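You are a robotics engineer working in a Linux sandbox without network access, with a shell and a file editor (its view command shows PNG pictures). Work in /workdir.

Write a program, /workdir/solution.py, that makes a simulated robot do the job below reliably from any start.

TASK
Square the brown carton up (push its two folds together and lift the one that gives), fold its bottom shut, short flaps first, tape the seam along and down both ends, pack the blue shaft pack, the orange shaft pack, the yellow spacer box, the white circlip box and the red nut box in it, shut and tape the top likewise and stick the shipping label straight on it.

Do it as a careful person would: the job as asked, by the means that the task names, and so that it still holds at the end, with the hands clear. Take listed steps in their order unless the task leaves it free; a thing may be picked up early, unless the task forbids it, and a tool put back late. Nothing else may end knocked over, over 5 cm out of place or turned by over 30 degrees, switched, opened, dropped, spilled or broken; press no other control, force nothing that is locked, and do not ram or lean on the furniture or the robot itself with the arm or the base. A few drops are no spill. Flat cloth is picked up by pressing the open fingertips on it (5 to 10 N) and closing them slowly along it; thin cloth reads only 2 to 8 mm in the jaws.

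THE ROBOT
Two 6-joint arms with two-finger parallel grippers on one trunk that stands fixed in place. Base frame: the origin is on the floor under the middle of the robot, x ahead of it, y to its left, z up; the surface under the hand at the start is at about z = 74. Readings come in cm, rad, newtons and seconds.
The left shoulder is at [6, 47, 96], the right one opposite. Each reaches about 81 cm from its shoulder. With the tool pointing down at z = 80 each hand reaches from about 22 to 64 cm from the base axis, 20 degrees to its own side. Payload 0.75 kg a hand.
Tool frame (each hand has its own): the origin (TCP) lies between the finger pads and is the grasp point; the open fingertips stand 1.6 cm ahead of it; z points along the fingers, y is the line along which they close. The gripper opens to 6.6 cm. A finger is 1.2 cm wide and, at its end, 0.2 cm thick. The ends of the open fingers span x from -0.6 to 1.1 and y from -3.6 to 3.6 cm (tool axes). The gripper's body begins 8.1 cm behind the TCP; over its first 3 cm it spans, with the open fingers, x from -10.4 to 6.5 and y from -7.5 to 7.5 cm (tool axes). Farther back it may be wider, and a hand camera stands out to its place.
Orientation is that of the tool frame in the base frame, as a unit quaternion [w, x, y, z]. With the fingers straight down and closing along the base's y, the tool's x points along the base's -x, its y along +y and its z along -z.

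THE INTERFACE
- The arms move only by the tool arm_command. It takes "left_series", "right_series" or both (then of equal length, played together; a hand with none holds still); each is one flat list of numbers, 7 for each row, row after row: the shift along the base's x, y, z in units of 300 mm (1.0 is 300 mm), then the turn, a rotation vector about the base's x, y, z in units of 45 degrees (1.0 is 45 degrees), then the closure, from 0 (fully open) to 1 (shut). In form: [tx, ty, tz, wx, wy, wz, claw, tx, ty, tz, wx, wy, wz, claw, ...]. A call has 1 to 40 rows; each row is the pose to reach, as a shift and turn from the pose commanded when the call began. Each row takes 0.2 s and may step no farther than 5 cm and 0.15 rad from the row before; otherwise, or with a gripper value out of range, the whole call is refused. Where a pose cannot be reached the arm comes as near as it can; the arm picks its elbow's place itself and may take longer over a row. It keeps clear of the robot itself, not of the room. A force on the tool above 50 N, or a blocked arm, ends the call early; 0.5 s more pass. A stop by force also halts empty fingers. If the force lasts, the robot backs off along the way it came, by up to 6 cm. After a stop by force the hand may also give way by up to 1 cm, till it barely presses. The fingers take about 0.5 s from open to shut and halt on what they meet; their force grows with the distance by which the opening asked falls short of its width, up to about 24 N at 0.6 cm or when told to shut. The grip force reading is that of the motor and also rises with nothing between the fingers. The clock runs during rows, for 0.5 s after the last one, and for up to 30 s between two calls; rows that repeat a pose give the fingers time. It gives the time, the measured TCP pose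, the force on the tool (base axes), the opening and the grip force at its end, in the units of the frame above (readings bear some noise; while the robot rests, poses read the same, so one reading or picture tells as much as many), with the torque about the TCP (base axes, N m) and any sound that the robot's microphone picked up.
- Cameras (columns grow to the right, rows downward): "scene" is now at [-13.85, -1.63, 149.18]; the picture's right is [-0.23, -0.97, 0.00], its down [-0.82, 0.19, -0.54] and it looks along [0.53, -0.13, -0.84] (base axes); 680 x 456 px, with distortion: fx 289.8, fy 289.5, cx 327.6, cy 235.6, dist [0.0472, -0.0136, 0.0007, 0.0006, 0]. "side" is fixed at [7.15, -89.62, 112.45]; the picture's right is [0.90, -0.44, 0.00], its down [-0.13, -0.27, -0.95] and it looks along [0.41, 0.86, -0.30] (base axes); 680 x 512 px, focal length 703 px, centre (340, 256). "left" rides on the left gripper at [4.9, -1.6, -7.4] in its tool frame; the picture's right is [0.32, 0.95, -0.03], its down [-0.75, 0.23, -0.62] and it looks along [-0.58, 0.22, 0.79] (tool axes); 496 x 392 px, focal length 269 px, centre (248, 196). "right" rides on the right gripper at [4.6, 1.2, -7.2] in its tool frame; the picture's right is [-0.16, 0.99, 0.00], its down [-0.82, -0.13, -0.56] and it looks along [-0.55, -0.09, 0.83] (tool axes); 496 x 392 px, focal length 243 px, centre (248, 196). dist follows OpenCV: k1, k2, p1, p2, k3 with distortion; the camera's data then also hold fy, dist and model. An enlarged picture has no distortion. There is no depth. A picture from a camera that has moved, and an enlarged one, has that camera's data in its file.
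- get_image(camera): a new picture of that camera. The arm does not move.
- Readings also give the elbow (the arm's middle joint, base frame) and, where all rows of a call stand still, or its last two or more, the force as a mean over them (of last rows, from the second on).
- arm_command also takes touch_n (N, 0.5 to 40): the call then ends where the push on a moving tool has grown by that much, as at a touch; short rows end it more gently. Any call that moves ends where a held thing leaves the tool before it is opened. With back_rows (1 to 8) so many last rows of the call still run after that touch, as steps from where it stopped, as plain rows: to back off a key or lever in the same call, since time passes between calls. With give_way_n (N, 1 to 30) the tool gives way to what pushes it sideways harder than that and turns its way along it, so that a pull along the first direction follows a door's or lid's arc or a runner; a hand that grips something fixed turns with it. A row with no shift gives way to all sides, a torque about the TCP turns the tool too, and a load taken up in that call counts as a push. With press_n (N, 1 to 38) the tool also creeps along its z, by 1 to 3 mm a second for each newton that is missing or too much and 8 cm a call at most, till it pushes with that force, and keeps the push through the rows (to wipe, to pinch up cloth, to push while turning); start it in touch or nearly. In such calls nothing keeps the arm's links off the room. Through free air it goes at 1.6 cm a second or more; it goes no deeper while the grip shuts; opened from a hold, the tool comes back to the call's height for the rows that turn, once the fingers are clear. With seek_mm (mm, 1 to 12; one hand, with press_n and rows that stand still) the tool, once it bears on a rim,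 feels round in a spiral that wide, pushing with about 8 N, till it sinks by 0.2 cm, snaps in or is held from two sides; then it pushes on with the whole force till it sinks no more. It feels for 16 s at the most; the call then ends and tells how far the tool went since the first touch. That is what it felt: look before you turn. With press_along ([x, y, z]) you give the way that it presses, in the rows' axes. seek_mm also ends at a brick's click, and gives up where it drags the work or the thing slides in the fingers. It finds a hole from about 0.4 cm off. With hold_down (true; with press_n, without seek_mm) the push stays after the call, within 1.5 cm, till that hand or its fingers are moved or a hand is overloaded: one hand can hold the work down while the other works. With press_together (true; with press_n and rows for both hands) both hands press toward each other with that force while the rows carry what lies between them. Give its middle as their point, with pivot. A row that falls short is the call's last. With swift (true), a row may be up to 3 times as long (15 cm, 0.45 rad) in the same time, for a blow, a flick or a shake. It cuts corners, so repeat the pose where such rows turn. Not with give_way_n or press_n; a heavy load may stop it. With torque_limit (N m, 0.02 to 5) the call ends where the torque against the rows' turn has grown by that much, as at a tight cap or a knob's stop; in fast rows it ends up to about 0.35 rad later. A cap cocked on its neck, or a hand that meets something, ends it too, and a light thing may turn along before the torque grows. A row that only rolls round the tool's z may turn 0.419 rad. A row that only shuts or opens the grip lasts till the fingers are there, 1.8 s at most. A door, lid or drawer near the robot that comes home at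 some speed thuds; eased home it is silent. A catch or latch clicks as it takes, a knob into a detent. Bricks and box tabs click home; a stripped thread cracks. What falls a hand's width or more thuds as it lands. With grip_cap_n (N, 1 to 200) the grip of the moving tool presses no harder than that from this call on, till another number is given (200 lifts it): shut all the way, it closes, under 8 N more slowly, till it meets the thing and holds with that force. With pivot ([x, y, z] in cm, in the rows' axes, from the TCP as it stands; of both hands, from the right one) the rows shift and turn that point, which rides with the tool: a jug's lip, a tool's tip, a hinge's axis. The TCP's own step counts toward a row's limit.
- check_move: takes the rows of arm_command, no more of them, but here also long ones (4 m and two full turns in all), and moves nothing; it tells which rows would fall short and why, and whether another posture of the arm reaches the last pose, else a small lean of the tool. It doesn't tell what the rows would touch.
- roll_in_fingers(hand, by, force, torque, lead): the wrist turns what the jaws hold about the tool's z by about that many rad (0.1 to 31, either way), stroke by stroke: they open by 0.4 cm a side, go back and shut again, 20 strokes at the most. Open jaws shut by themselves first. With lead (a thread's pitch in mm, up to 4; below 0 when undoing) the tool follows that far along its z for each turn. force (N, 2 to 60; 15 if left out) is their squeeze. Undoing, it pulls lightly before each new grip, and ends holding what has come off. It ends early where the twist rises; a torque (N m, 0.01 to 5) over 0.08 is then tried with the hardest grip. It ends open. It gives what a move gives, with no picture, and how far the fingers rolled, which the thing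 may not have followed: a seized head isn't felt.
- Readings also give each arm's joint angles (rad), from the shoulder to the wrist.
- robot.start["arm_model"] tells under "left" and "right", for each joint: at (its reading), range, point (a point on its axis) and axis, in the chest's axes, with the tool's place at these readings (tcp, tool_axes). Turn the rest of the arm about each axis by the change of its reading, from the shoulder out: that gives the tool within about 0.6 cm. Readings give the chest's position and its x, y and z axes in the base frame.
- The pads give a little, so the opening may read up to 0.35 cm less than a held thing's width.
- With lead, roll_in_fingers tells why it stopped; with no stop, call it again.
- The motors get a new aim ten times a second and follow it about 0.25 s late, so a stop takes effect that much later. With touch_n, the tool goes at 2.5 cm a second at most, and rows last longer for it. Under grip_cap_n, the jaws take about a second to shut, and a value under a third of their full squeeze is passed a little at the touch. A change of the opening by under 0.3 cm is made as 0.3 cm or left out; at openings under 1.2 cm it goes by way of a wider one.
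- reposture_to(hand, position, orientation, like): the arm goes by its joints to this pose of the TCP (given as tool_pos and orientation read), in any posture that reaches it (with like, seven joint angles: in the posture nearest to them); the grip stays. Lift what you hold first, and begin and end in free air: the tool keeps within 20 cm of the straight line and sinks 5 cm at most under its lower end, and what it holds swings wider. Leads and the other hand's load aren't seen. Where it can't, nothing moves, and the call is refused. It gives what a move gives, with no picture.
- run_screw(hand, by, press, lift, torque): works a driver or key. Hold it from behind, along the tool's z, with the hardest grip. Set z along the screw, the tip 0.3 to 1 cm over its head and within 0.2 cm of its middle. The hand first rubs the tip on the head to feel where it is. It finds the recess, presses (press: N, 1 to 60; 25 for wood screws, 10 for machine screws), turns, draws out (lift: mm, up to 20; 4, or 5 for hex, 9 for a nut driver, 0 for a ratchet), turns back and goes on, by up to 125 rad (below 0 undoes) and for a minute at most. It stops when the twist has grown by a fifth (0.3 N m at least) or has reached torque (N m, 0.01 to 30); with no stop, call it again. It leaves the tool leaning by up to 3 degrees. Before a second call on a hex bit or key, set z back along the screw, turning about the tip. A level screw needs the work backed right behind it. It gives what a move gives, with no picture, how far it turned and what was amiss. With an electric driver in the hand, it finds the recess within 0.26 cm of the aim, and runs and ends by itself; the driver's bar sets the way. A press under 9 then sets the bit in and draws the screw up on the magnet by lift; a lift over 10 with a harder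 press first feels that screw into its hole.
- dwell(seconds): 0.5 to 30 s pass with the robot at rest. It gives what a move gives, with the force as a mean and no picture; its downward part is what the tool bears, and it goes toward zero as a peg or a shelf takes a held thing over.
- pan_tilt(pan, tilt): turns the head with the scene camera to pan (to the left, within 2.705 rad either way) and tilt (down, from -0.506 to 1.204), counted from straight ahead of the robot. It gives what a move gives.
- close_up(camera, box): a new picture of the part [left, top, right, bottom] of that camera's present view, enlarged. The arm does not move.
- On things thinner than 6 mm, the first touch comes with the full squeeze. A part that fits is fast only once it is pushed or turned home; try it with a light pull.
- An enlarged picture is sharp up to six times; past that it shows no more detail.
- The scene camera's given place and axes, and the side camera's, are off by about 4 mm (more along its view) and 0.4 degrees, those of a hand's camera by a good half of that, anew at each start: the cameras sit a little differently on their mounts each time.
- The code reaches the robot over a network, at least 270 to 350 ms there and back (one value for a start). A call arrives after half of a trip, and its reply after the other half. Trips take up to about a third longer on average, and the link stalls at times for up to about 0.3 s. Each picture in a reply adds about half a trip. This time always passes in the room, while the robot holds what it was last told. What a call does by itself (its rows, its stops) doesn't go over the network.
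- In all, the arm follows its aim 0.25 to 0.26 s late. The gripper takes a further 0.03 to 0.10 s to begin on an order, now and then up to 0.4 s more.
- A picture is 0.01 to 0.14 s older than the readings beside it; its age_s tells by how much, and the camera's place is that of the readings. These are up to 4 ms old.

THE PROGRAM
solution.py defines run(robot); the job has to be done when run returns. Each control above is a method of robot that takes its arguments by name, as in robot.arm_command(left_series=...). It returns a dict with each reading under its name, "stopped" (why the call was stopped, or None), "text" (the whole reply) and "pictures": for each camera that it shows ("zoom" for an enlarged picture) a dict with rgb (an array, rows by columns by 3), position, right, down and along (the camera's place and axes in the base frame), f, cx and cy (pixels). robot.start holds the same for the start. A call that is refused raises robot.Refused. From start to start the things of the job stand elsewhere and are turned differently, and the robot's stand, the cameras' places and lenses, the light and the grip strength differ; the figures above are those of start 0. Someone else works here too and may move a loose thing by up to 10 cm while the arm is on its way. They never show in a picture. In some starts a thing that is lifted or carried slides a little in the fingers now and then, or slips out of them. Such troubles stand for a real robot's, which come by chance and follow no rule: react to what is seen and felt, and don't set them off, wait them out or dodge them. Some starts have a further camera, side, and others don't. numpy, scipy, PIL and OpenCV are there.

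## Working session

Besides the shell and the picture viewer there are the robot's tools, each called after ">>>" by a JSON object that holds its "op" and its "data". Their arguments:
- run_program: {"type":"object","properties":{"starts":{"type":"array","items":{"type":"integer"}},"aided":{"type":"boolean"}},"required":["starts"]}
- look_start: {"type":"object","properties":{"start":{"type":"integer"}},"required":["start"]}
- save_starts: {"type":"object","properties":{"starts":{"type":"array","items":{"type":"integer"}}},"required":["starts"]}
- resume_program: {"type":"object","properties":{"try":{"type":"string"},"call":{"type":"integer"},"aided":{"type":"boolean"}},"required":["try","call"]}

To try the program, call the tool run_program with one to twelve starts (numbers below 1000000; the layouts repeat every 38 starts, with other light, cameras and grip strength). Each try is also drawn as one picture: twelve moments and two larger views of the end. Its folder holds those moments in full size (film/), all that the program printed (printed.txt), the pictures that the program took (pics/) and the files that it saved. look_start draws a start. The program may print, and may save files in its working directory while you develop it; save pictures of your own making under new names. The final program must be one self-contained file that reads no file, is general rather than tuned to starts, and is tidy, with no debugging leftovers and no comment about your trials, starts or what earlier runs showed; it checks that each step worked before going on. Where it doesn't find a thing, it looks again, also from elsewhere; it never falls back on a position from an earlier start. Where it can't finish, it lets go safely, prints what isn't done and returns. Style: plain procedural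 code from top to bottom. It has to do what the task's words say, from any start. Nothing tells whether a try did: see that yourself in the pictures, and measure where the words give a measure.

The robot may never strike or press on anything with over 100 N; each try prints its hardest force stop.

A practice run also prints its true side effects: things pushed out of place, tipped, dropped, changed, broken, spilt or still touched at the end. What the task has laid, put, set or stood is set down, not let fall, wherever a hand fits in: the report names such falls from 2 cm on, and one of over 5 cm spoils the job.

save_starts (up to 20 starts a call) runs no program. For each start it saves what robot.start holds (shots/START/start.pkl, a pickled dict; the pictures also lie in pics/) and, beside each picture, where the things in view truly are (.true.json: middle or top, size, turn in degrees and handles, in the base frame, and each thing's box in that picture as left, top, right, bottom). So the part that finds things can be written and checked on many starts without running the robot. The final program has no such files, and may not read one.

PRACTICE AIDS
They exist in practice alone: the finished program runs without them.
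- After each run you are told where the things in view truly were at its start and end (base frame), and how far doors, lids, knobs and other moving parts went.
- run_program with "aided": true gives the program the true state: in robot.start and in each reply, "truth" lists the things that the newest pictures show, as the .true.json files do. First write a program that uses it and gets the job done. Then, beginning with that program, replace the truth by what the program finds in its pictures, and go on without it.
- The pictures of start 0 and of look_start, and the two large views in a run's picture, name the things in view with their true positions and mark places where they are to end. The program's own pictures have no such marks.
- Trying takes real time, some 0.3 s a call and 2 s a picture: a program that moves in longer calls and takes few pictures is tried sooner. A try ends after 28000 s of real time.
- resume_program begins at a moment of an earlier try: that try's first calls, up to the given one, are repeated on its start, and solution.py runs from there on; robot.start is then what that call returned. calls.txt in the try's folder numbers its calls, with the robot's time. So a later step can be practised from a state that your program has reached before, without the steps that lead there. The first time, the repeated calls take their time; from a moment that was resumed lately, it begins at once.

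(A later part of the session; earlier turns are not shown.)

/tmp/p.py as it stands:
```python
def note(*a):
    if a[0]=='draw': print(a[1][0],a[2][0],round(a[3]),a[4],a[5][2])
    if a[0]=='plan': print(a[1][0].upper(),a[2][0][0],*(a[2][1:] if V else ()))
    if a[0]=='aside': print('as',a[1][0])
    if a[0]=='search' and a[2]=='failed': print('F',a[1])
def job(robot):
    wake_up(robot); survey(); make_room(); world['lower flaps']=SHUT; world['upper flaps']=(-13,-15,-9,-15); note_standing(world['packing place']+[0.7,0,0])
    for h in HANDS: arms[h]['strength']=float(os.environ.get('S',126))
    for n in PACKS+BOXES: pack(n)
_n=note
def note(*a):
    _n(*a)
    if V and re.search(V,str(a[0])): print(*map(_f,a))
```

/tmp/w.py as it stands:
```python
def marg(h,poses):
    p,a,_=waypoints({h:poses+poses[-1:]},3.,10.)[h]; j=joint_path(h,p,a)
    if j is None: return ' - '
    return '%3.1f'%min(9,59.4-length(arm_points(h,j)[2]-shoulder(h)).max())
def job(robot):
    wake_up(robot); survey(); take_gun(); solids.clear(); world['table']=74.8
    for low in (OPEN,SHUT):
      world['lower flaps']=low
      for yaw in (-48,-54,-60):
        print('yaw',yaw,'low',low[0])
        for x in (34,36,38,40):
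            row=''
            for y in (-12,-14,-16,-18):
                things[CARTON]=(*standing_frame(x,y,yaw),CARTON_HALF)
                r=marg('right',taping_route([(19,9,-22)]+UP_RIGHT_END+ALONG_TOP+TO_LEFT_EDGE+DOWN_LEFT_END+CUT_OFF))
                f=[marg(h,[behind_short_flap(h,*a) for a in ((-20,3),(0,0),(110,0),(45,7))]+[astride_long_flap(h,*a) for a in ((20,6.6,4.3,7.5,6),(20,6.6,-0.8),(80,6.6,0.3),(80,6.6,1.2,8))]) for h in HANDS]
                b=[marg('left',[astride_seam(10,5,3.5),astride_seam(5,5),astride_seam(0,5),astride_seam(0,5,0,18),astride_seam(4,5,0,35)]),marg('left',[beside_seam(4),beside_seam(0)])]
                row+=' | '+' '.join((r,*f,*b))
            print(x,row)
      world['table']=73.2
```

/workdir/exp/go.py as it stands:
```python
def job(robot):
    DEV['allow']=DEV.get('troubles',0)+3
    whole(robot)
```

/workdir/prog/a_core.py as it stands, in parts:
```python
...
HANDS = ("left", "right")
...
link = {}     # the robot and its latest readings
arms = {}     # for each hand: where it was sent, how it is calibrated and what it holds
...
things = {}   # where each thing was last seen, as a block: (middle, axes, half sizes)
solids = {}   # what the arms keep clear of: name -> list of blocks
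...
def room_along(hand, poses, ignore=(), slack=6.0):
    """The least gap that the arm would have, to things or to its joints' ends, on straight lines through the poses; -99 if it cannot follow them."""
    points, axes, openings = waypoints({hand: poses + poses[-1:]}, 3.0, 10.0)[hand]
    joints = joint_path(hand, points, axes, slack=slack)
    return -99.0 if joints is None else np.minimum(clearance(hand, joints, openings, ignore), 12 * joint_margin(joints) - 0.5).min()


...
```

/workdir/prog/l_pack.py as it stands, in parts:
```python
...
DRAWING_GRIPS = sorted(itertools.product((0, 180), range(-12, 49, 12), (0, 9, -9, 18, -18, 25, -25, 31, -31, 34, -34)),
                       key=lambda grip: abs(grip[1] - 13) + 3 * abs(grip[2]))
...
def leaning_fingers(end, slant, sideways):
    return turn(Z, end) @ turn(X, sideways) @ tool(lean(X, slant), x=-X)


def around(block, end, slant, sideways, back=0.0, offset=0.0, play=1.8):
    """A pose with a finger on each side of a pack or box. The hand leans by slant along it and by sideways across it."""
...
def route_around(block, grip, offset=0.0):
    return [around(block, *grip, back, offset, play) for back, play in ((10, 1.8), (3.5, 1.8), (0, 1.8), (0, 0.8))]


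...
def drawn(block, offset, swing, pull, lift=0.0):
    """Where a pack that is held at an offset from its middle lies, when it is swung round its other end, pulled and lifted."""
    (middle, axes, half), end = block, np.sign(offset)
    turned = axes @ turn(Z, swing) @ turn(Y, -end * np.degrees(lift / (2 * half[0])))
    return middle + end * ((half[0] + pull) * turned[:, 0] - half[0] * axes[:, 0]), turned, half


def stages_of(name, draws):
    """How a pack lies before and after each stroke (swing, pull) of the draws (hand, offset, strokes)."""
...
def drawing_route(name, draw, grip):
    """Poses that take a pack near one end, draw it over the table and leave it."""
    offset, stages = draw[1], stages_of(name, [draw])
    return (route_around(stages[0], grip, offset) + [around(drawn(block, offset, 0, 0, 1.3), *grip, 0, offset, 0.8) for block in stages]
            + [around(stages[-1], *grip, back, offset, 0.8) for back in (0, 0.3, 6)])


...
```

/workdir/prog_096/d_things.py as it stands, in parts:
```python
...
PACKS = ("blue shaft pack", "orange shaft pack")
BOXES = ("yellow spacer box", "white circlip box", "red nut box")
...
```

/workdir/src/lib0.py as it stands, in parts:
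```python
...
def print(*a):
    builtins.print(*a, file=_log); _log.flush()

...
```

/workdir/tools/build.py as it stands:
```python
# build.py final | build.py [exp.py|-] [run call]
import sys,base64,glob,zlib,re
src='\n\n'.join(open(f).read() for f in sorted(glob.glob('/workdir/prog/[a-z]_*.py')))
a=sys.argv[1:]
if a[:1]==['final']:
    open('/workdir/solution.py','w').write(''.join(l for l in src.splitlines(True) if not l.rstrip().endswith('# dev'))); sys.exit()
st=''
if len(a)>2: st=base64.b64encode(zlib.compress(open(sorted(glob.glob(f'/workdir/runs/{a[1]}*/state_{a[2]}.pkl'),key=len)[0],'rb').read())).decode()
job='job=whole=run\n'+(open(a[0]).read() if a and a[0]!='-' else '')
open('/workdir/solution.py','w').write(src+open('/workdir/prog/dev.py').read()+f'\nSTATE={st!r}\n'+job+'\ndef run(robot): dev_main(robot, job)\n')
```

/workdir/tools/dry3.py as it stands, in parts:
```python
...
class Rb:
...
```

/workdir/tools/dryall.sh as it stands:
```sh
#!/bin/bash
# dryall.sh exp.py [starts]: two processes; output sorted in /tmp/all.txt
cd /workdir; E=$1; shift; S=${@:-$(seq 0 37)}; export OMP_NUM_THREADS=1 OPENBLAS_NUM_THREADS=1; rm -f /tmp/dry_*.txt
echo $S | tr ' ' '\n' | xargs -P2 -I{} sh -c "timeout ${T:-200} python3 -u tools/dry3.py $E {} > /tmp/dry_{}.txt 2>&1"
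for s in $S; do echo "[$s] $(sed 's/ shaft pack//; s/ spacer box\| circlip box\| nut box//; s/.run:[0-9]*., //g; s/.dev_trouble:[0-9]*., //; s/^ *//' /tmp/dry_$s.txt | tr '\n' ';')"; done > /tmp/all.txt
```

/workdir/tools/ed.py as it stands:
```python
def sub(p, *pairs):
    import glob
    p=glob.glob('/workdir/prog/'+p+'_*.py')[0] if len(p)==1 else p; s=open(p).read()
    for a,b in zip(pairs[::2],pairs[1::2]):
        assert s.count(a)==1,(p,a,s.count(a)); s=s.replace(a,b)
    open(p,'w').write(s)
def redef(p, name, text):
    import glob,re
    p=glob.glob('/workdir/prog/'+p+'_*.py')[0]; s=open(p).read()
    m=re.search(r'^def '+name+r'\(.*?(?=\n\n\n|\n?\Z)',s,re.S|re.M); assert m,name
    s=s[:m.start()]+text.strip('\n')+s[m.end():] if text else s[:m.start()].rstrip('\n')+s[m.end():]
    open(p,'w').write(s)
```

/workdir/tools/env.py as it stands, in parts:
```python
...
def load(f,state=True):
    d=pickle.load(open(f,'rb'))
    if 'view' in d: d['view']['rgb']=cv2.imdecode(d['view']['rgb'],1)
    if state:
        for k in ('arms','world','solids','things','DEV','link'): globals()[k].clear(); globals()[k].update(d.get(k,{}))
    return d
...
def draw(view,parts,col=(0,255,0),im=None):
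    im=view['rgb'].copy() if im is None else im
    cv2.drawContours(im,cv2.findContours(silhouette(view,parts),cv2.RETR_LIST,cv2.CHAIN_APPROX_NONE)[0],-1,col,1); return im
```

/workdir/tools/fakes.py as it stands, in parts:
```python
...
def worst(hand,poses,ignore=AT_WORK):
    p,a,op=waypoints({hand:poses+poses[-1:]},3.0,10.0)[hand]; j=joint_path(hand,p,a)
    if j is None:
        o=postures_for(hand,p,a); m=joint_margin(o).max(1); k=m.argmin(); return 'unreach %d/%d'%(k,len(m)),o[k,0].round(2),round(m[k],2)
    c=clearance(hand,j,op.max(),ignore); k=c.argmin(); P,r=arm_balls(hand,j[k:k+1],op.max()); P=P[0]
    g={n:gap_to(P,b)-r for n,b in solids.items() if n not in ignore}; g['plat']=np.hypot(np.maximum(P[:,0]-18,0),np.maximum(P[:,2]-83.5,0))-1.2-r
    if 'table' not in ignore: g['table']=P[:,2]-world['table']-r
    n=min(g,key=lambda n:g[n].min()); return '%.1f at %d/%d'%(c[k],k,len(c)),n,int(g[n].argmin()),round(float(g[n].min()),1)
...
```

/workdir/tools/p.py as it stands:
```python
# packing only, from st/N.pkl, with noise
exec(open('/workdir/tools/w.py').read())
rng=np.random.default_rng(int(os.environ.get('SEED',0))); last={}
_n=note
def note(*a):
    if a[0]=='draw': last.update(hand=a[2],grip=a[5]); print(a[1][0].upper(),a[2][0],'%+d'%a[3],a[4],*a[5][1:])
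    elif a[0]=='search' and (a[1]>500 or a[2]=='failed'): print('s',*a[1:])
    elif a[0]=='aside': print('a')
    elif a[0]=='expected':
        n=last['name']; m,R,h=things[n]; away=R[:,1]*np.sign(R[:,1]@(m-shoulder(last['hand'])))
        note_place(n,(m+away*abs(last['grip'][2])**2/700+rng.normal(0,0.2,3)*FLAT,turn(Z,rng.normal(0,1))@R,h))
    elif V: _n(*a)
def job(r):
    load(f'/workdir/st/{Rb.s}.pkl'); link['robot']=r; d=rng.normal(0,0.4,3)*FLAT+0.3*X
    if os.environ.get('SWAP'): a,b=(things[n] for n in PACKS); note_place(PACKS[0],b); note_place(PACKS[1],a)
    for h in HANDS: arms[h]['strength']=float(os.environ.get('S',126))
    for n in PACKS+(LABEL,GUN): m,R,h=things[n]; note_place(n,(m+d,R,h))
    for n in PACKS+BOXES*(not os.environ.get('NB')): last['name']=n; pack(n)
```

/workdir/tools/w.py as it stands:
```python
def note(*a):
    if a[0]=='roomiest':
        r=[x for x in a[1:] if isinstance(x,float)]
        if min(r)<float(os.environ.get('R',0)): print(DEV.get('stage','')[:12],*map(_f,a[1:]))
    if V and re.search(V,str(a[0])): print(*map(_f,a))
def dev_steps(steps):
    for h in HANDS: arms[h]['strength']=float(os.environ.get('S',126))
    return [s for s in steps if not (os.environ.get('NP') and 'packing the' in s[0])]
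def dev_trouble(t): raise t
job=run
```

```bash
cd /workdir && cat > /tmp/q.py <<'E'
exec(open('/workdir/tools/p.py').read())
def job(r):
    load(f'/workdir/st/{Rb.s}.pkl'); link['robot']=r
    for h in HANDS: arms[h]['strength']=126
    n=max(PACKS,key=lambda n:things[n][0][1]); 
    if n==PACKS[1]: solids.pop(PACKS[0]); 
    for b in BOXES: solids.pop(b)
    blk=things[n]
    for off in (-11.4,-10.8,-7.4):
        L=[]
        for g in DRAWING_GRIPS:
            R=route_around(blk,g,off); L.append((round(float(room_along('left',R,(n,'table',*HANDS))),1),g,R))
        L.sort(key=lambda a:-min(a[0],0.5))
        print(off,[a[:2] for a in L[:5]])
        for a in L:
            if a[1] in ((0,12,9),(0,12,-18),(0,12,18)) and off==-10.8: print('   ',a[1],worst('left',a[2],(n,'table',*HANDS)))
E
python3 tools/dry3.py /tmp/q.py 26 25 1 21 20 15 18
```

```text
-11.4 [(0.5, (0, 36, -25)), (0.6, (0, 36, -31)), (0.8, (0, 36, -34)), (0.7, (0, 48, -31)), (1.0, (0, 48, -34))]
-10.8 [(0.7, (0, 48, -31)), (1.2, (0, 48, -34)), (0.3, (0, 36, -34)), (0.1, (0, 36, -25)), (0.1, (0, 36, -31))]
    (0, 12, 9) ('-0.1 at 0/8', 'brown carton', 22, -0.1)
    (0, 12, 18) ('-0.3 at 0/8', 'brown carton', 22, -0.3)
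    (0, 12, -18) ('-2.1 at 5/8', 'white shipping label', 3, -2.1)
-7.4 [(-0.5, (0, 24, 18)), (-1.1, (0, 48, -34)), (-1.2, (0, 12, 9)), (-1.2, (180, -12, -9)), (-1.2, (0, 48, -18))]
26 ok 0 184 0.2
-11.4 [(0.5, (180, -12, 0)), (1.3, (0, 12, 9)), (0.6, (0, 24, 9)), (0.8, (0, 0, 9)), (1.5, (180, 0, -9))]
-10.8 [(0.9, (180, -12, 0)), (1.3, (0, 12, 9)), (0.6, (0, 24, 9)), (0.6, (180, 0, -9)), (1.8, (180, -12, -9))]
    (0, 12, 9) ('1.3 at 6/8', 'white shipping label', 23, 1.3)
    (0, 12, -18) ('-0.4 at 6/8', 'white shipping label', 23, -0.4)
    (0, 12, 18) ('-0.6 at 0/8', 'brown carton', 20, -0.6)
-7.4 [(0.9, (0, 24, 0)), (0.8, (180, -12, 0)), (1.3, (0, 12, 9)), (1.4, (0, 24, 9)), (0.6, (0, 24, -9))]
25 ok 0 187 0.1
-11.4 [(1.2, (180, -12, -9)), (1.3, (0, 0, 18)), (1.9, (180, 0, -18)), (1.0, (180, -12, -18)), (0.7, (180, -12, -25))]
-10.8 [(1.2, (180, -12, -9)), (1.4, (0, 0, 18)), (1.6, (180, 0, -18)), (1.0, (180, -12, -18)), (0.7, (180, -12, -25))]
    (0, 12, 9) ('0.1 at 6/8', 'white shipping label', 22, 0.1)
    (0, 12, 18) ('-0.2 at 6/8', 'white shipping label', 22, -0.2)
    (0, 12, -18) ('unreach 0/8', array([ 0.33,  1.25,  0.2 ,  0.35,  1.85, -0.96]), np.float64(-0.38))
-7.4 [(1.0, (0, 24, 9)), (1.7, (0, 12, 18)), (0.8, (0, 24, 18)), (1.0, (180, -12, -18)), (0.5, (0, 24, 25))]
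1 ok 0 185 0.1
-11.4 [(0.6, (180, 0, -18)), (0.4, (0, 0, 18)), (0.3, (0, 24, 9)), (0.2, (0, 12, 18)), (0.1, (180, -12, -18))]
-10.8 [(0.3, (180, 0, -18)), (0.2, (0, 12, 18)), (0.2, (0, 0, 18)), (0.1, (0, 24, 9)), (0.1, (180, -12, -18))]
    (0, 12, 18) ('0.2 at 6/8', 'white shipping label', 14, 0.2)
    (0, 12, 9) ('unreach 6/8', array([ 0.31,  1.26,  0.46,  0.14,  1.2 , -1.23]), np.float64(-0.12))
    (0, 12, -18) ('unreach 0/8', array([ 0.21,  1.26,  0.2 ,  0.31,  1.91, -1.17]), np.float64(-0.38))
-7.4 [(0.5, (180, -12, -18)), (0.5, (180, 0, -25)), (0.8, (0, 0, 31)), (0.8, (0, 0, 34)), (0.4, (0, 12, 18))]
21 ok 0 186 0.1
-11.4 [(0.5, (0, 0, 18)), (0.7, (180, 0, -18)), (1.0, (180, -12, -18)), (1.1, (0, 0, 25)), (1.8, (180, 0, -25))]
-10.8 [(1.0, (180, -12, -18)), (1.5, (0, 0, 25)), (1.6, (180, 0, -25)), (0.9, (180, 12, -31)), (0.7, (180, -12, -25))]
    (0, 12, 18) ('-0.1 at 6/8', 'white shipping label', 22, -0.1)
    (0, 12, 9) ('unreach 6/8', array([ 0.43,  1.23,  0.5 ,  0.14,  1.18, -1.2 ]), np.float64(-0.08))
    (0, 12, -18) ('unreach 0/8', array([ 0.33,  1.26,  0.2 ,  0.32,  1.9 , -1.14]), np.float64(-0.38))
-7.4 [(0.5, (0, 12, 18)), (0.9, (0, 24, 18)), (1.6, (0, 12, 25)), (0.6, (180, -12, -18)), (0.7, (0, 24, 25))]
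20 ok 0 196 0.1
-11.4 [(0.6, (0, 0, 18)), (0.9, (180, 0, -18)), (1.0, (180, 0, -25)), (1.3, (180, 12, -31)), (1.6, (180, 12, -34))]
-10.8 [(0.7, (180, 0, -18)), (1.6, (180, 0, -25)), (1.1, (180, 12, -31)), (1.4, (180, 12, -34)), (1.6, (180, 0, -31))]
    (0, 12, 18) ('-0.4 at 6/8', 'white shipping label', 22, -0.4)
    (0, 12, 9) ('unreach 6/8', array([ 0.35,  1.21,  0.5 ,  0.13,  1.2 , -1.18]), np.float64(-0.08))
    (0, 12, -18) ('unreach 0/8', array([ 0.25,  1.24,  0.2 ,  0.32,  1.92, -1.13]), np.float64(-0.38))
-7.4 [(0.9, (180, -12, -18)), (0.5, (0, 0, 25)), (0.7, (180, 0, -25)), (0.7, (180, -12, -25)), (1.4, (0, 0, 31))]
15 ok 0 184 0.1
-11.4 [(0.3, (0, -12, 31)), (0.2, (0, -12, 34)), (-0.1, (180, 12, -31)), (-0.1, (180, 12, -34)), (-1.3, (0, 0, 25))]
-10.8 [(0.5, (180, 12, -31)), (0.5, (180, 12, -34)), (0.3, (0, -12, 31)), (0.2, (0, -12, 34)), (-0.7, (0, 0, 25))]
    (0, 12, 18) ('-1.4 at 5/8', 'white shipping label', 7, -1.4)
    (0, 12, 9) ('unreach 0/8', array([ 0.32,  1.2 ,  0.2 ,  0.16,  1.54, -1.31]), np.float64(-0.38))
    (0, 12, -18) ('unreach 0/8', array([ 0.27,  1.25,  0.2 ,  0.29,  1.95, -1.24]), np.float64(-0.38))
-7.4 [(0.9, (180, 0, -31)), (1.3, (180, 0, -34)), (0.1, (0, 12, 25)), (-0.0, (0, 0, 31)), (-0.3, (180, -12, -25))]
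18 ok 0 179 0.1
```

```bash
cd /workdir && cat > /tmp/e.py <<'E'
exec(open('/workdir/tools/ed.py').read())
redef('l','drawing_route','''def drawing_route(name, draw, grip):
    """Poses that take a pack near one end, draw it over the table and leave it. Out of leaning fingers it rolls a little away."""
    offset, stages, tilt = draw[1], stages_of(name, [draw]), leaning_fingers(*grip)[1, 2]
    middle, axes, half = stages[-1]
    before_rolling = (middle - 3.5 * tilt * abs(tilt) * axes[:, 1], axes, half)
    return (route_around(stages[0], grip, offset) + [around(drawn(block, offset, 0, 0, 1.3), *grip, 0, offset, 0.8) for block in stages]
            + [around(before_rolling, *grip, back, offset, 0.8) for back in (0, 0.3, 6)])
''')
E
python3 /tmp/e.py; sed -i 's/\*\*2\/700/**2\/2500/' tools/p.py; for sd in 0 2; do SEED=$sd NB=1 T=250 tools/dryall.sh tools/p.py 26 20 1 21 25 ;  cut -c1-300 /tmp/all.txt; done
```

```text
[26] B r +10 RRRppppRp 12 25;a;s 1856 2;O l -10 pp 48 -34;a;a;O l -10 ppppRR 24 -31;26 ok 260 286 18.7;
[20] B r -10 LLLLL 24 -18;s 5966 3;a;a;s 3649 3;O l -10 LLLpp -12 -18;O l -10 LppLppp -12 0;20 ok 234 286 76.8;
[1] B r -10 LLLLLppp 24 -31;s 258 failed;s 258 failed;O l -10 XXL -12 -18;O r +10 RpRppppRpppp -12 34;1 ok 180 247 2.2;
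[21] s 222 failed;a;s 222 failed;B l -7 LXLLp -12 -18;s 619 2;a;a;s 595 2;B l -7 LpLppp 12 9;O r +10 RppRRRppp 0 25;21 ok 268 289 11.0;
[25] B r +10 RRRppRpppR 12 -31;s 2075 failed;s 1856 2;a;s 168 failed;O l -7 pp -12 -9;a;O l +7 XXXRR 48 18;25 ok 233 275 39.3;
[26] B r +10 RRRpppRp 12 25;s 1396 1;a;a;s 12000 failed;s 12000 failed;
[20] B r -10 LLLLL 24 -18;s 5977 3;a;a;s 3721 3;O l -10 LLLpp -12 -18;O l -10 LppLpp -12 0;20 ok 227 285 82.9;
[1] B r -10 LLLLLppp 24 -31;s 270 failed;s 270 failed;O l -10 RX -12 -25;s 244 failed;s 244 failed;O l -10 XL -12 -25;O r +10 RRppppppRRp 24 -34;1 ok 193 257 4.4;
[21] s 199 failed;a;s 199 failed;B l -7 pL -12 -18;s 972 3;s 972 3;B l +7 RRRpp 48 34;B l -10 LLLLpLppp 0 -9;O r +10 RppRRRppp 0 25;21 ok 240 275 4.4;
[25] B r +10 RRRppRpppR 12 -31;s 2092 failed;s 1953 2;a;s 177 failed;O l -7 pp -12 -9;a;O l +7 XRRRRRXLX 48 0;25 ok 231 275 46.5;
```

```bash
cd /workdir && T=120 tools/dryall.sh tools/w.py 0 5 15 28; cut -c1-200 /tmp/all.txt; cp -r prog prog_097; python3 tools/build.py exp/go.py
```

```text
[0] turning it o left -0.00 (0 17);0 ok 1124 395 8.7;
[5] turning it o left -0.26 (0 17);5 ok 1178 411 8.3;
[15] 15 ok 1175 416 30.8;
[28] 28 ok 1176 415 10.7;
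```

>>> {"op": "run_program", "data": {"starts": [1,5,11,15,20,21,23,25,26,28,33,2], "aided": true}}

```text
start 1: the program ran to its end; ended at 991 s after 446 calls; force stops 0; side effects: none; picture: runs/097_start1/film.png
truly, at the start (base frame, cm): brown carton middle [45.8, -4.9, 74.0], turned -81.0 degrees; blue shaft pack middle [68.4, -23.3, 75.0], turned -75.0 degrees; brown carton inside top [41.4, -5.6, 82.2], turned -81.0 degrees; orange shaft pack middle [62.5, 7.2, 75.0], turned -80.0 degrees; yellow spacer box middle [38.8, 33.4, 75.5], turned -100.0 degrees; white circlip box middle [30.9, 21.8, 75.5], turned -109.0 degrees; red nut box middle [41.2, 18.1, 75.5], turned -128.0 degrees; shipping label middle [50.2, 29.2, 81.2], turned -81.0 degrees; label feeder middle [52.7, 29.6, 77.4], turned -81.0 degrees; brown carton left bottom flap middle [36.3, -0.8, 74.7], turned to 0.0 degrees (shut 90.0, open 0.0); brown carton front bottom flap middle [36.8, -6.3, 74.0], turned to 0.0 degrees (shut 90.0, open 0.0); brown carton back bottom flap middle [39.3, -22.1, 75.0], turned to 0.0 degrees (shut 90.0, open 0.0); brown carton left wall middle [44.9, 0.6, 74.7], turned to 2.0 degrees (shut 90.0, open 0.0); brown carton back wall middle [48.3, -20.7, 75.0], turned to 178.0 degrees (shut 90.0, open 0.0); brown carton right bottom flap middle [40.6, -27.5, 74.3], turned to -0.0 degrees (shut 90.0, open 0.0); brown carton left top flap middle [53.6, 1.9, 74.7], turned to 0.0 degrees (shut 90.0, open 0.0)
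truly, at the end (base frame, cm): brown carton middle [44.5, -0.3, 79.2], turned -91.0 degrees; blue shaft pack middle [73.9, -29.3, 75.0], turned -76.0 degrees; brown carton inside top [36.3, -0.1, 74.7], turned -91.0 degrees; orange shaft pack middle [62.5, 7.2, 75.0], turned -80.0 degrees; yellow spacer box middle [38.8, 33.4, 75.5], turned -100.0 degrees; white circlip box middle [30.9, 21.8, 75.5], turned -109.0 degrees; red nut box middle [27.8, 32.1, 75.5], turned 91.0 degrees; shipping label middle [50.2, 29.2, 81.2], turned -81.0 degrees
truly, parts that move: brown carton left bottom flap turns from 90 (shut) to 0 (open) degrees: 0 at the start, -15.7 to 104 on the way, 89.8 at the end; brown carton front bottom flap turns from 90 (shut) to 0 (open) degrees: 0 at the start, -0.5 to 90.3 on the way, 89.5 at the end; brown carton back bottom flap turns from 90 (shut) to 0 (open) degrees: 0 at the start, -1.1 to 90.3 on the way, 90 at the end; brown carton left wall turns from 90 (shut) to 0 (open) degrees: 2 at the start, 2 to 99.2 on the way, 91.6 at the end; brown carton back wall turns from 90 (shut) to 0 (open) degrees: 178 at the start, 45 to 178 on the way, 88.4 at the end; brown carton right bottom flap turns from 90 (shut) to 0 (open) degrees: -0 at the start, -10.5 to 109.1 on the way, 89.7 at the end; brown carton left top flap turns from 90 (shut) to 0 (open) degrees: 0 at the start, -15.7 to 0 on the way, -15.7 at the end; brown carton front top flap turns from 90 (shut) to 0 (open) degrees: 0 at the start, -10 to 1.4 on the way, -10 at the end
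Trouble in standing it on its top: the right arm does not reach.
Trouble in packing the blue shaft pack: the blue shaft pack is out of reach.
Trouble in packing the blue shaft pack: the blue shaft pack is out of reach.

start 5: the program ran to its end; ended at 1605 s after 693 calls; force stops 0; side effects: none; picture: runs/097_start5/film.png
truly, at the start (base frame, cm): blue shaft pack middle [67.6, -13.6, 74.4], turned -75.0 degrees; brown carton inside top [39.2, 0.7, 81.6], turned -77.0 degrees; orange shaft pack middle [61.4, 11.9, 74.4], turned -75.0 degrees; yellow spacer box middle [25.7, 23.5, 74.9], turned -79.0 degrees; white circlip box middle [37.3, 21.7, 74.9], turned 106.0 degrees; red nut box middle [48.7, 23.3, 74.9], turned -151.0 degrees; shipping label middle [45.3, 36.1, 80.5], turned -77.0 degrees; brown carton front bottom flap middle [34.6, -0.4, 73.4], turned to 0.0 degrees (shut 90.0, open 0.0); brown carton back bottom flap middle [38.4, -16.0, 74.3], turned to 0.0 degrees (shut 90.0, open 0.0); label feeder middle [47.8, 36.7, 76.8], turned -77.0 degrees; brown carton left bottom flap middle [33.7, 5.0, 74.1], turned to 0.0 degrees (shut 90.0, open 0.0); brown carton back wall middle [47.2, -13.8, 74.3], turned to 178.0 degrees (shut 90.0, open 0.0); brown carton right bottom flap middle [40.0, -21.2, 73.7], turned to -0.0 degrees (shut 90.0, open 0.0); brown carton left wall middle [42.2, 7.1, 74.1], turned to 2.0 degrees (shut 90.0, open 0.0); brown carton right wall middle [48.5, -19.2, 73.7], turned to 2.0 degrees (shut 90.0, open 0.0); brown carton front top flap middle [52.4, 3.8, 73.4], turned to 0.0 degrees (shut 90.0, open 0.0)
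truly, at the end (base frame, cm): brown carton middle [44.6, -12.2, 78.4], turned -51.0 degrees; blue shaft pack middle [40.5, -15.3, 75.3], turned -53.0 degrees; brown carton inside top [38.2, -17.3, 74.0], turned -51.0 degrees; orange shaft pack middle [36.0, -18.6, 75.3], turned -52.0 degrees; yellow spacer box middle [32.8, -10.6, 78.7], turned 128.0 degrees; white circlip box middle [43.3, -24.1, 78.7], turned -51.0 degrees; red nut box middle [38.1, -17.3, 78.7], turned -51.0 degrees; shipping label middle [41.1, -14.5, 83.7], turned -140.0 degrees
truly, parts that move: brown carton front bottom flap turns from 90 (shut) to 0 (open) degrees: 0 at the start, -1.5 to 90.3 on the way, 90 at the end; brown carton back bottom flap turns from 90 (shut) to 0 (open) degrees: 0 at the start, -1.5 to 90.3 on the way, 90 at the end; brown carton left bottom flap turns from 90 (shut) to 0 (open) degrees: 0 at the start, -14.6 to 105.1 on the way, 89.7 at the end; brown carton back wall turns from 90 (shut) to 0 (open) degrees: 178 at the start, 45 to 178 on the way, 88.2 at the end; brown carton right bottom flap turns from 90 (shut) to 0 (open) degrees: -0 at the start, -15.4 to 108.5 on the way, 89.7 at the end; brown carton left wall turns from 90 (shut) to 0 (open) degrees: 2 at the start, 2 to 99 on the way, 91.8 at the end; brown carton right wall turns from 90 (shut) to 0 (open) degrees: 2 at the start, 2 to 135 on the way, 91.8 at the end; brown carton front top flap turns from 90 (shut) to 0 (open) degrees: 0 at the start, -10.3 to 90.3 on the way, 90.2 at the end

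start 11: the program ran to its end; ended at 442 s after 252 calls; force stops 0; side effects: ct circlips is still touched; picture: runs/097_start11/film.png
truly, at the start (base frame, cm): brown carton middle [38.9, -7.7, 74.3], turned -100.0 degrees; blue shaft pack middle [60.5, -25.2, 75.3], turned -102.0 degrees; brown carton inside top [34.5, -6.9, 82.5], turned -100.0 degrees; orange shaft pack middle [56.6, -3.4, 75.3], turned -100.0 degrees; yellow spacer box middle [35.9, 28.7, 75.8], turned 153.0 degrees; white circlip box middle [49.7, 10.0, 75.9], turned -41.0 degrees; red nut box middle [65.8, 12.0, 75.8], turned -27.0 degrees; shipping label middle [54.2, 23.1, 81.5], turned -100.0 degrees; brown carton back bottom flap middle [27.1, -21.8, 75.3], turned to 0.0 degrees (shut 90.0, open 0.0); brown carton back wall middle [36.1, -23.4, 75.3], turned to 178.0 degrees (shut 90.0, open 0.0); brown carton front bottom flap middle [29.9, -6.1, 74.3], turned to 0.0 degrees (shut 90.0, open 0.0); brown carton left bottom flap middle [31.2, -0.7, 75.0], turned to 0.0 degrees (shut 90.0, open 0.0); brown carton left wall middle [39.9, -2.2, 75.0], turned to 2.0 degrees (shut 90.0, open 0.0); brown carton back top flap middle [45.1, -25.0, 75.3], turned to 0.0 degrees (shut 90.0, open 0.0); brown carton front top flap middle [47.9, -9.3, 74.3], turned to 0.0 degrees (shut 90.0, open 0.0); brown carton left top flap middle [48.5, -3.8, 75.0], turned to 0.0 degrees (shut 90.0, open 0.0)
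truly, at the end (base frame, cm): brown carton middle [39.3, -8.2, 74.3], turned -101.0 degrees; blue shaft pack middle [60.5, -25.2, 75.3], turned -102.0 degrees; brown carton inside top [34.9, -7.3, 82.5], turned -101.0 degrees; orange shaft pack middle [56.6, -3.4, 75.3], turned -100.0 degrees; yellow spacer box middle [35.9, 28.7, 75.8], turned 153.0 degrees; white circlip box middle [50.1, 10.4, 78.2], turned -42.0 degrees; red nut box middle [65.8, 12.0, 75.8], turned -27.0 degrees; shipping label middle [54.2, 23.1, 81.5], turned -100.0 degrees; label feeder middle [56.8, 22.7, 77.7], turned -100.0 degrees; brown carton left top flap middle [48.9, -4.4, 75.0], turned to 0.0 degrees (shut 90.0, open 0.0); brown carton left wall middle [40.3, -2.8, 75.0], turned to 2.0 degrees (shut 90.0, open 0.0); brown carton front top flap middle [48.2, -9.9, 74.3], turned to 0.0 degrees (shut 90.0, open 0.0); brown carton left bottom flap middle [31.7, -1.1, 75.0], turned to 0.0 degrees (shut 90.0, open 0.0); brown carton front bottom flap middle [30.3, -6.5, 74.3], turned to 0.0 degrees (shut 90.0, open 0.0); brown carton back top flap middle [45.2, -25.6, 75.3], turned to 0.0 degrees (shut 90.0, open 0.0); brown carton back wall middle [36.3, -23.9, 75.3], turned to 178.0 degrees (shut 90.0, open 0.0)
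truly, parts that move: brown carton back bottom flap turns from 90 (shut) to 0 (open) degrees: 0 at the start, 0 to 0 on the way, 0 at the end; brown carton back wall turns from 90 (shut) to 0 (open) degrees: 178 at the start, 178 to 178 on the way, 178 at the end; brown carton front bottom flap turns from 90 (shut) to 0 (open) degrees: 0 at the start, 0 to 0 on the way, 0 at the end; brown carton left bottom flap turns from 90 (shut) to 0 (open) degrees: 0 at the start, 0 to 0 on the way, 0 at the end; brown carton left wall turns from 90 (shut) to 0 (open) degrees: 2 at the start, 2 to 2 on the way, 2 at the end; brown carton back top flap turns from 90 (shut) to 0 (open) degrees: 0 at the start, 0 to 0 on the way, 0 at the end; brown carton front top flap turns from 90 (shut) to 0 (open) degrees: 0 at the start, 0 to 0 on the way, 0 at the end; brown carton left top flap turns from 90 (shut) to 0 (open) degrees: 0 at the start, 0 to 0 on the way, 0 at the end
Trouble in making room: the left arm does not reach.
While clearing the hands: the left arm does not reach.
While clearing the hands: the left arm does not reach.
Trouble in making room: the red nut box is not to be found.
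While clearing the hands: the left arm does not reach.
While clearing the hands: the left arm does not reach.
Trouble in making room: the red nut box is not to be found.
While clearing the hands: the left arm does not reach.
While clearing the hands: the left arm does not reach.

start 15: the program ran to its end; ended at 1630 s after 730 calls; force stops 2, the hardest at 50 N; side effects: ct carton front top is still touched; ct gun is still touched; picture: runs/097_start15/film.png
truly, at the start (base frame, cm): brown carton middle [46.7, -3.0, 75.3], turned -86.0 degrees; blue shaft pack middle [66.7, 12.0, 76.3], turned 95.0 degrees; brown carton inside top [42.3, -3.4, 83.5], turned -86.0 degrees; orange shaft pack middle [69.5, -18.8, 76.3], turned -72.0 degrees; yellow spacer box middle [37.2, 23.6, 76.7], turned 82.0 degrees; white circlip box middle [46.9, 34.8, 76.7], turned -90.0 degrees; red nut box middle [47.1, 20.9, 76.7], turned -145.0 degrees; shipping label middle [58.6, 33.3, 82.4], turned -98.0 degrees; brown carton back bottom flap middle [38.8, -19.7, 76.3], turned to 0.0 degrees (shut 90.0, open 0.0); brown carton front bottom flap middle [37.6, -3.7, 75.3], turned to 0.0 degrees (shut 90.0, open 0.0); brown carton left bottom flap middle [37.6, 1.8, 76.0], turned to 0.0 degrees (shut 90.0, open 0.0); brown carton right bottom flap middle [39.6, -25.1, 75.6], turned to -0.0 degrees (shut 90.0, open 0.0); brown carton back wall middle [47.9, -19.0, 76.3], turned to 178.0 degrees (shut 90.0, open 0.0); brown carton left wall middle [46.3, 2.5, 76.0], turned to 2.0 degrees (shut 90.0, open 0.0); label feeder middle [61.2, 32.9, 78.7], turned -98.0 degrees; brown carton right wall middle [48.3, -24.5, 75.6], turned to 2.0 degrees (shut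 90.0, open 0.0)
truly, at the end (base frame, cm): brown carton middle [48.3, -9.9, 80.4], turned -51.0 degrees; blue shaft pack middle [44.3, -13.0, 77.3], turned 130.0 degrees; brown carton inside top [42.0, -15.0, 75.9], turned -51.0 degrees; orange shaft pack middle [40.0, -16.4, 77.4], turned 128.0 degrees; yellow spacer box middle [47.9, -21.8, 80.5], turned 129.0 degrees; white circlip box middle [37.0, -8.4, 80.5], turned -52.0 degrees; red nut box middle [42.3, -15.1, 80.5], turned 128.0 degrees; shipping label middle [58.6, 33.3, 82.4], turned -98.0 degrees; red tape gun middle [27.8, 2.9, 94.7], turned -58.0 degrees; brown carton front top flap middle [45.2, -12.5, 85.4], turned to 90.3 degrees (shut 90.0, open 0.0); brown carton left top flap middle [35.9, -7.5, 85.0], turned to 90.0 degrees (shut 90.0, open 0.0); brown carton front bottom flap middle [45.2, -12.5, 75.3], turned to 90.0 degrees (shut 90.0, open 0.0); brown carton left wall middle [33.3, -4.3, 80.4], turned to 90.5 degrees (shut 90.0, open 0.0); brown carton left bottom flap middle [35.9, -7.5, 75.7], turned to 89.7 degrees (shut 90.0, open 0.0); brown carton back top flap middle [38.6, -17.5, 85.4], turned to 90.2 degrees (shut 90.0, open 0.0); brown carton right top flap middle [48.0, -22.5, 85.0], turned to 90.0 degrees (shut 90.0, open 0.0)
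truly, parts that move: brown carton back bottom flap turns from 90 (shut) to 0 (open) degrees: 0 at the start, -1.5 to 90.3 on the way, 90 at the end; brown carton front bottom flap turns from 90 (shut) to 0 (open) degrees: 0 at the start, -1.1 to 90.3 on the way, 90 at the end; brown carton left bottom flap turns from 90 (shut) to 0 (open) degrees: 0 at the start, -14.7 to 103.6 on the way, 89.7 at the end; brown carton right bottom flap turns from 90 (shut) to 0 (open) degrees: -0 at the start, -10.1 to 108.3 on the way, 89.7 at the end; brown carton back wall turns from 90 (shut) to 0 (open) degrees: 178 at the start, 45 to 178 on the way, 89.5 at the end; brown carton left wall turns from 90 (shut) to 0 (open) degrees: 2 at the start, 2 to 98.9 on the way, 90.5 at the end; brown carton right wall turns from 90 (shut) to 0 (open) degrees: 2 at the start, 2 to 135 on the way, 90.5 at the end; brown carton back top flap turns from 90 (shut) to 0 (open) degrees: 0 at the start, -10.4 to 90.3 on the way, 90.2 at the end
Trouble in shutting and taping its bottom: the right arm does not reach.
Trouble in packing the blue shaft pack: stopped in row 5 (left hand): the held thing left the tool; the commanded pose is now the measured one.
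Trouble in packing the orange shaft pack: stopped in row 7 (left hand): the force on the tool passed its limit at 50 N (the readings are from after the stop); the commanded pose is now the measured one.

start 20: the program ran to its end; ended at 1750 s after 736 calls; force stops 0; side effects: none; picture: runs/097_start20/film.png
truly, at the start (base frame, cm): brown carton middle [44.3, -0.7, 74.1], turned -92.0 degrees; blue shaft pack middle [64.3, -24.6, 75.1], turned -84.0 degrees; brown carton inside top [39.8, -0.5, 82.2], turned -92.0 degrees; orange shaft pack middle [63.7, 7.4, 75.1], turned -90.0 degrees; yellow spacer box middle [42.9, 37.6, 75.4], turned 138.0 degrees; white circlip box middle [30.3, 18.5, 75.4], turned 103.0 degrees; red nut box middle [43.8, 28.4, 75.4], turned 12.0 degrees; shipping label middle [54.1, 31.2, 81.2], turned -89.0 degrees; brown carton left bottom flap middle [35.8, 5.2, 74.7], turned to 0.0 degrees (shut 90.0, open 0.0); label feeder middle [56.7, 31.2, 77.4], turned -89.0 degrees; brown carton left wall middle [44.5, 4.8, 74.7], turned to 2.0 degrees (shut 90.0, open 0.0); brown carton front bottom flap middle [35.2, -0.3, 74.1], turned to 0.0 degrees (shut 90.0, open 0.0); brown carton back bottom flap middle [34.6, -16.3, 75.0], turned to 0.0 degrees (shut 90.0, open 0.0); brown carton left top flap middle [53.2, 4.5, 74.7], turned to 0.0 degrees (shut 90.0, open 0.0); brown carton back wall middle [43.7, -16.6, 75.0], turned to 178.0 degrees (shut 90.0, open 0.0); brown carton front top flap middle [53.4, -1.0, 74.1], turned to 0.0 degrees (shut 90.0, open 0.0)
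truly, at the end (base frame, cm): brown carton middle [44.9, -12.3, 79.1], turned -52.0 degrees; blue shaft pack middle [35.4, -19.3, 76.0], turned 123.0 degrees; brown carton inside top [38.5, -17.3, 74.7], turned -52.0 degrees; orange shaft pack middle [40.4, -15.9, 76.0], turned -52.0 degrees; yellow spacer box middle [43.3, -24.5, 78.5], turned 125.0 degrees; white circlip box middle [33.3, -10.6, 79.2], turned -52.0 degrees; red nut box middle [38.7, -17.4, 79.2], turned -52.0 degrees; shipping label middle [41.2, -14.6, 84.4], turned -141.0 degrees
truly, parts that move: brown carton left bottom flap turns from 90 (shut) to 0 (open) degrees: 0 at the start, -14.9 to 105.5 on the way, 89.7 at the end; brown carton left wall turns from 90 (shut) to 0 (open) degrees: 2 at the start, 2 to 111.7 on the way, 91.8 at the end; brown carton front bottom flap turns from 90 (shut) to 0 (open) degrees: 0 at the start, 0 to 90.3 on the way, 90 at the end; brown carton back bottom flap turns from 90 (shut) to 0 (open) degrees: 0 at the start, -0.3 to 90.3 on the way, 90 at the end; brown carton left top flap turns from 90 (shut) to 0 (open) degrees: 0 at the start, -15.3 to 104.4 on the way, 89.9 at the end; brown carton back wall turns from 90 (shut) to 0 (open) degrees: 178 at the start, 45 to 178 on the way, 88.2 at the end; brown carton front top flap turns from 90 (shut) to 0 (open) degrees: 0 at the start, -10.3 to 90.3 on the way, 90.2 at the end; brown carton back top flap turns from 90 (shut) to 0 (open) degrees: 0 at the start, -9.4 to 90.3 on the way, 90.1 at the end
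Trouble in taking the gun: stopped in row 5 (right hand): the held thing left the tool; the commanded pose is now the measured one.
Trouble in packing the yellow spacer box: the fingers do not get round the yellow spacer box.

start 21: the program ran to its end; ended at 1939 s after 825 calls; force stops 0; side effects: none; picture: runs/097_start21/film.png
truly, at the start (base frame, cm): brown carton middle [48.3, -5.8, 73.6], turned -93.0 degrees; blue shaft pack middle [67.6, 14.1, 74.7], turned -85.0 degrees; brown carton inside top [43.9, -5.6, 81.8], turned -93.0 degrees; orange shaft pack middle [69.9, -18.0, 74.7], turned -90.0 degrees; yellow spacer box middle [33.0, 18.1, 75.1], turned -167.0 degrees; white circlip box middle [37.0, 27.0, 75.1], turned -19.0 degrees; red nut box middle [37.2, 37.3, 75.1], turned 32.0 degrees; shipping label middle [50.6, 33.3, 80.8], turned -114.0 degrees; brown carton front bottom flap middle [39.2, -5.3, 73.6], turned to 0.0 degrees (shut 90.0, open 0.0); brown carton back bottom flap middle [38.5, -21.3, 74.6], turned to 0.0 degrees (shut 90.0, open 0.0); brown carton left bottom flap middle [39.9, 0.1, 74.3], turned to 0.0 degrees (shut 90.0, open 0.0); label feeder middle [53.0, 32.2, 77.0], turned -114.0 degrees; brown carton back wall middle [47.6, -21.7, 74.6], turned to 178.0 degrees (shut 90.0, open 0.0); brown carton left wall middle [48.6, -0.3, 74.3], turned to 2.0 degrees (shut 90.0, open 0.0); brown carton front top flap middle [57.5, -6.2, 73.6], turned to 0.0 degrees (shut 90.0, open 0.0); brown carton back top flap middle [56.7, -22.2, 74.6], turned to 0.0 degrees (shut 90.0, open 0.0)
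truly, at the end (base frame, cm): brown carton middle [47.7, -11.1, 78.7], turned -52.0 degrees; blue shaft pack middle [38.6, -17.8, 75.6], turned -53.0 degrees; brown carton inside top [41.3, -16.1, 74.2], turned -52.0 degrees; orange shaft pack middle [43.0, -14.7, 75.6], turned -52.0 degrees; yellow spacer box middle [46.4, -22.8, 78.8], turned -52.0 degrees; white circlip box middle [36.1, -9.2, 78.8], turned -53.0 degrees; red nut box middle [41.2, -16.2, 78.8], turned -53.0 degrees; shipping label middle [44.3, -13.4, 84.0], turned -141.0 degrees
truly, parts that move: brown carton front bottom flap turns from 90 (shut) to 0 (open) degrees: 0 at the start, -1.5 to 90.3 on the way, 90 at the end; brown carton back bottom flap turns from 90 (shut) to 0 (open) degrees: 0 at the start, -1.5 to 90.3 on the way, 90 at the end; brown carton left bottom flap turns from 90 (shut) to 0 (open) degrees: 0 at the start, -13.9 to 105 on the way, 89.7 at the end; brown carton back wall turns from 90 (shut) to 0 (open) degrees: 178 at the start, 45 to 178 on the way, 88.9 at the end; brown carton left wall turns from 90 (shut) to 0 (open) degrees: 2 at the start, 2 to 97.2 on the way, 91.1 at the end; brown carton front top flap turns from 90 (shut) to 0 (open) degrees: 0 at the start, -9.8 to 90.3 on the way, 90.2 at the end; brown carton back top flap turns from 90 (shut) to 0 (open) degrees: 0 at the start, -9.6 to 90.3 on the way, 90.1 at the end; brown carton left top flap turns from 90 (shut) to 0 (open) degrees: 0 at the start, -14.7 to 104 on the way, 89.9 at the end
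Trouble in packing the blue shaft pack: the left arm does not reach.
Trouble in packing the blue shaft pack: the red nut box is not in the jaws.
Trouble in packing the blue shaft pack: the left arm does not reach.

start 23: the program ran to its end; ended at 1769 s after 752 calls; force stops 0; side effects: none; picture: runs/097_start23/film.png
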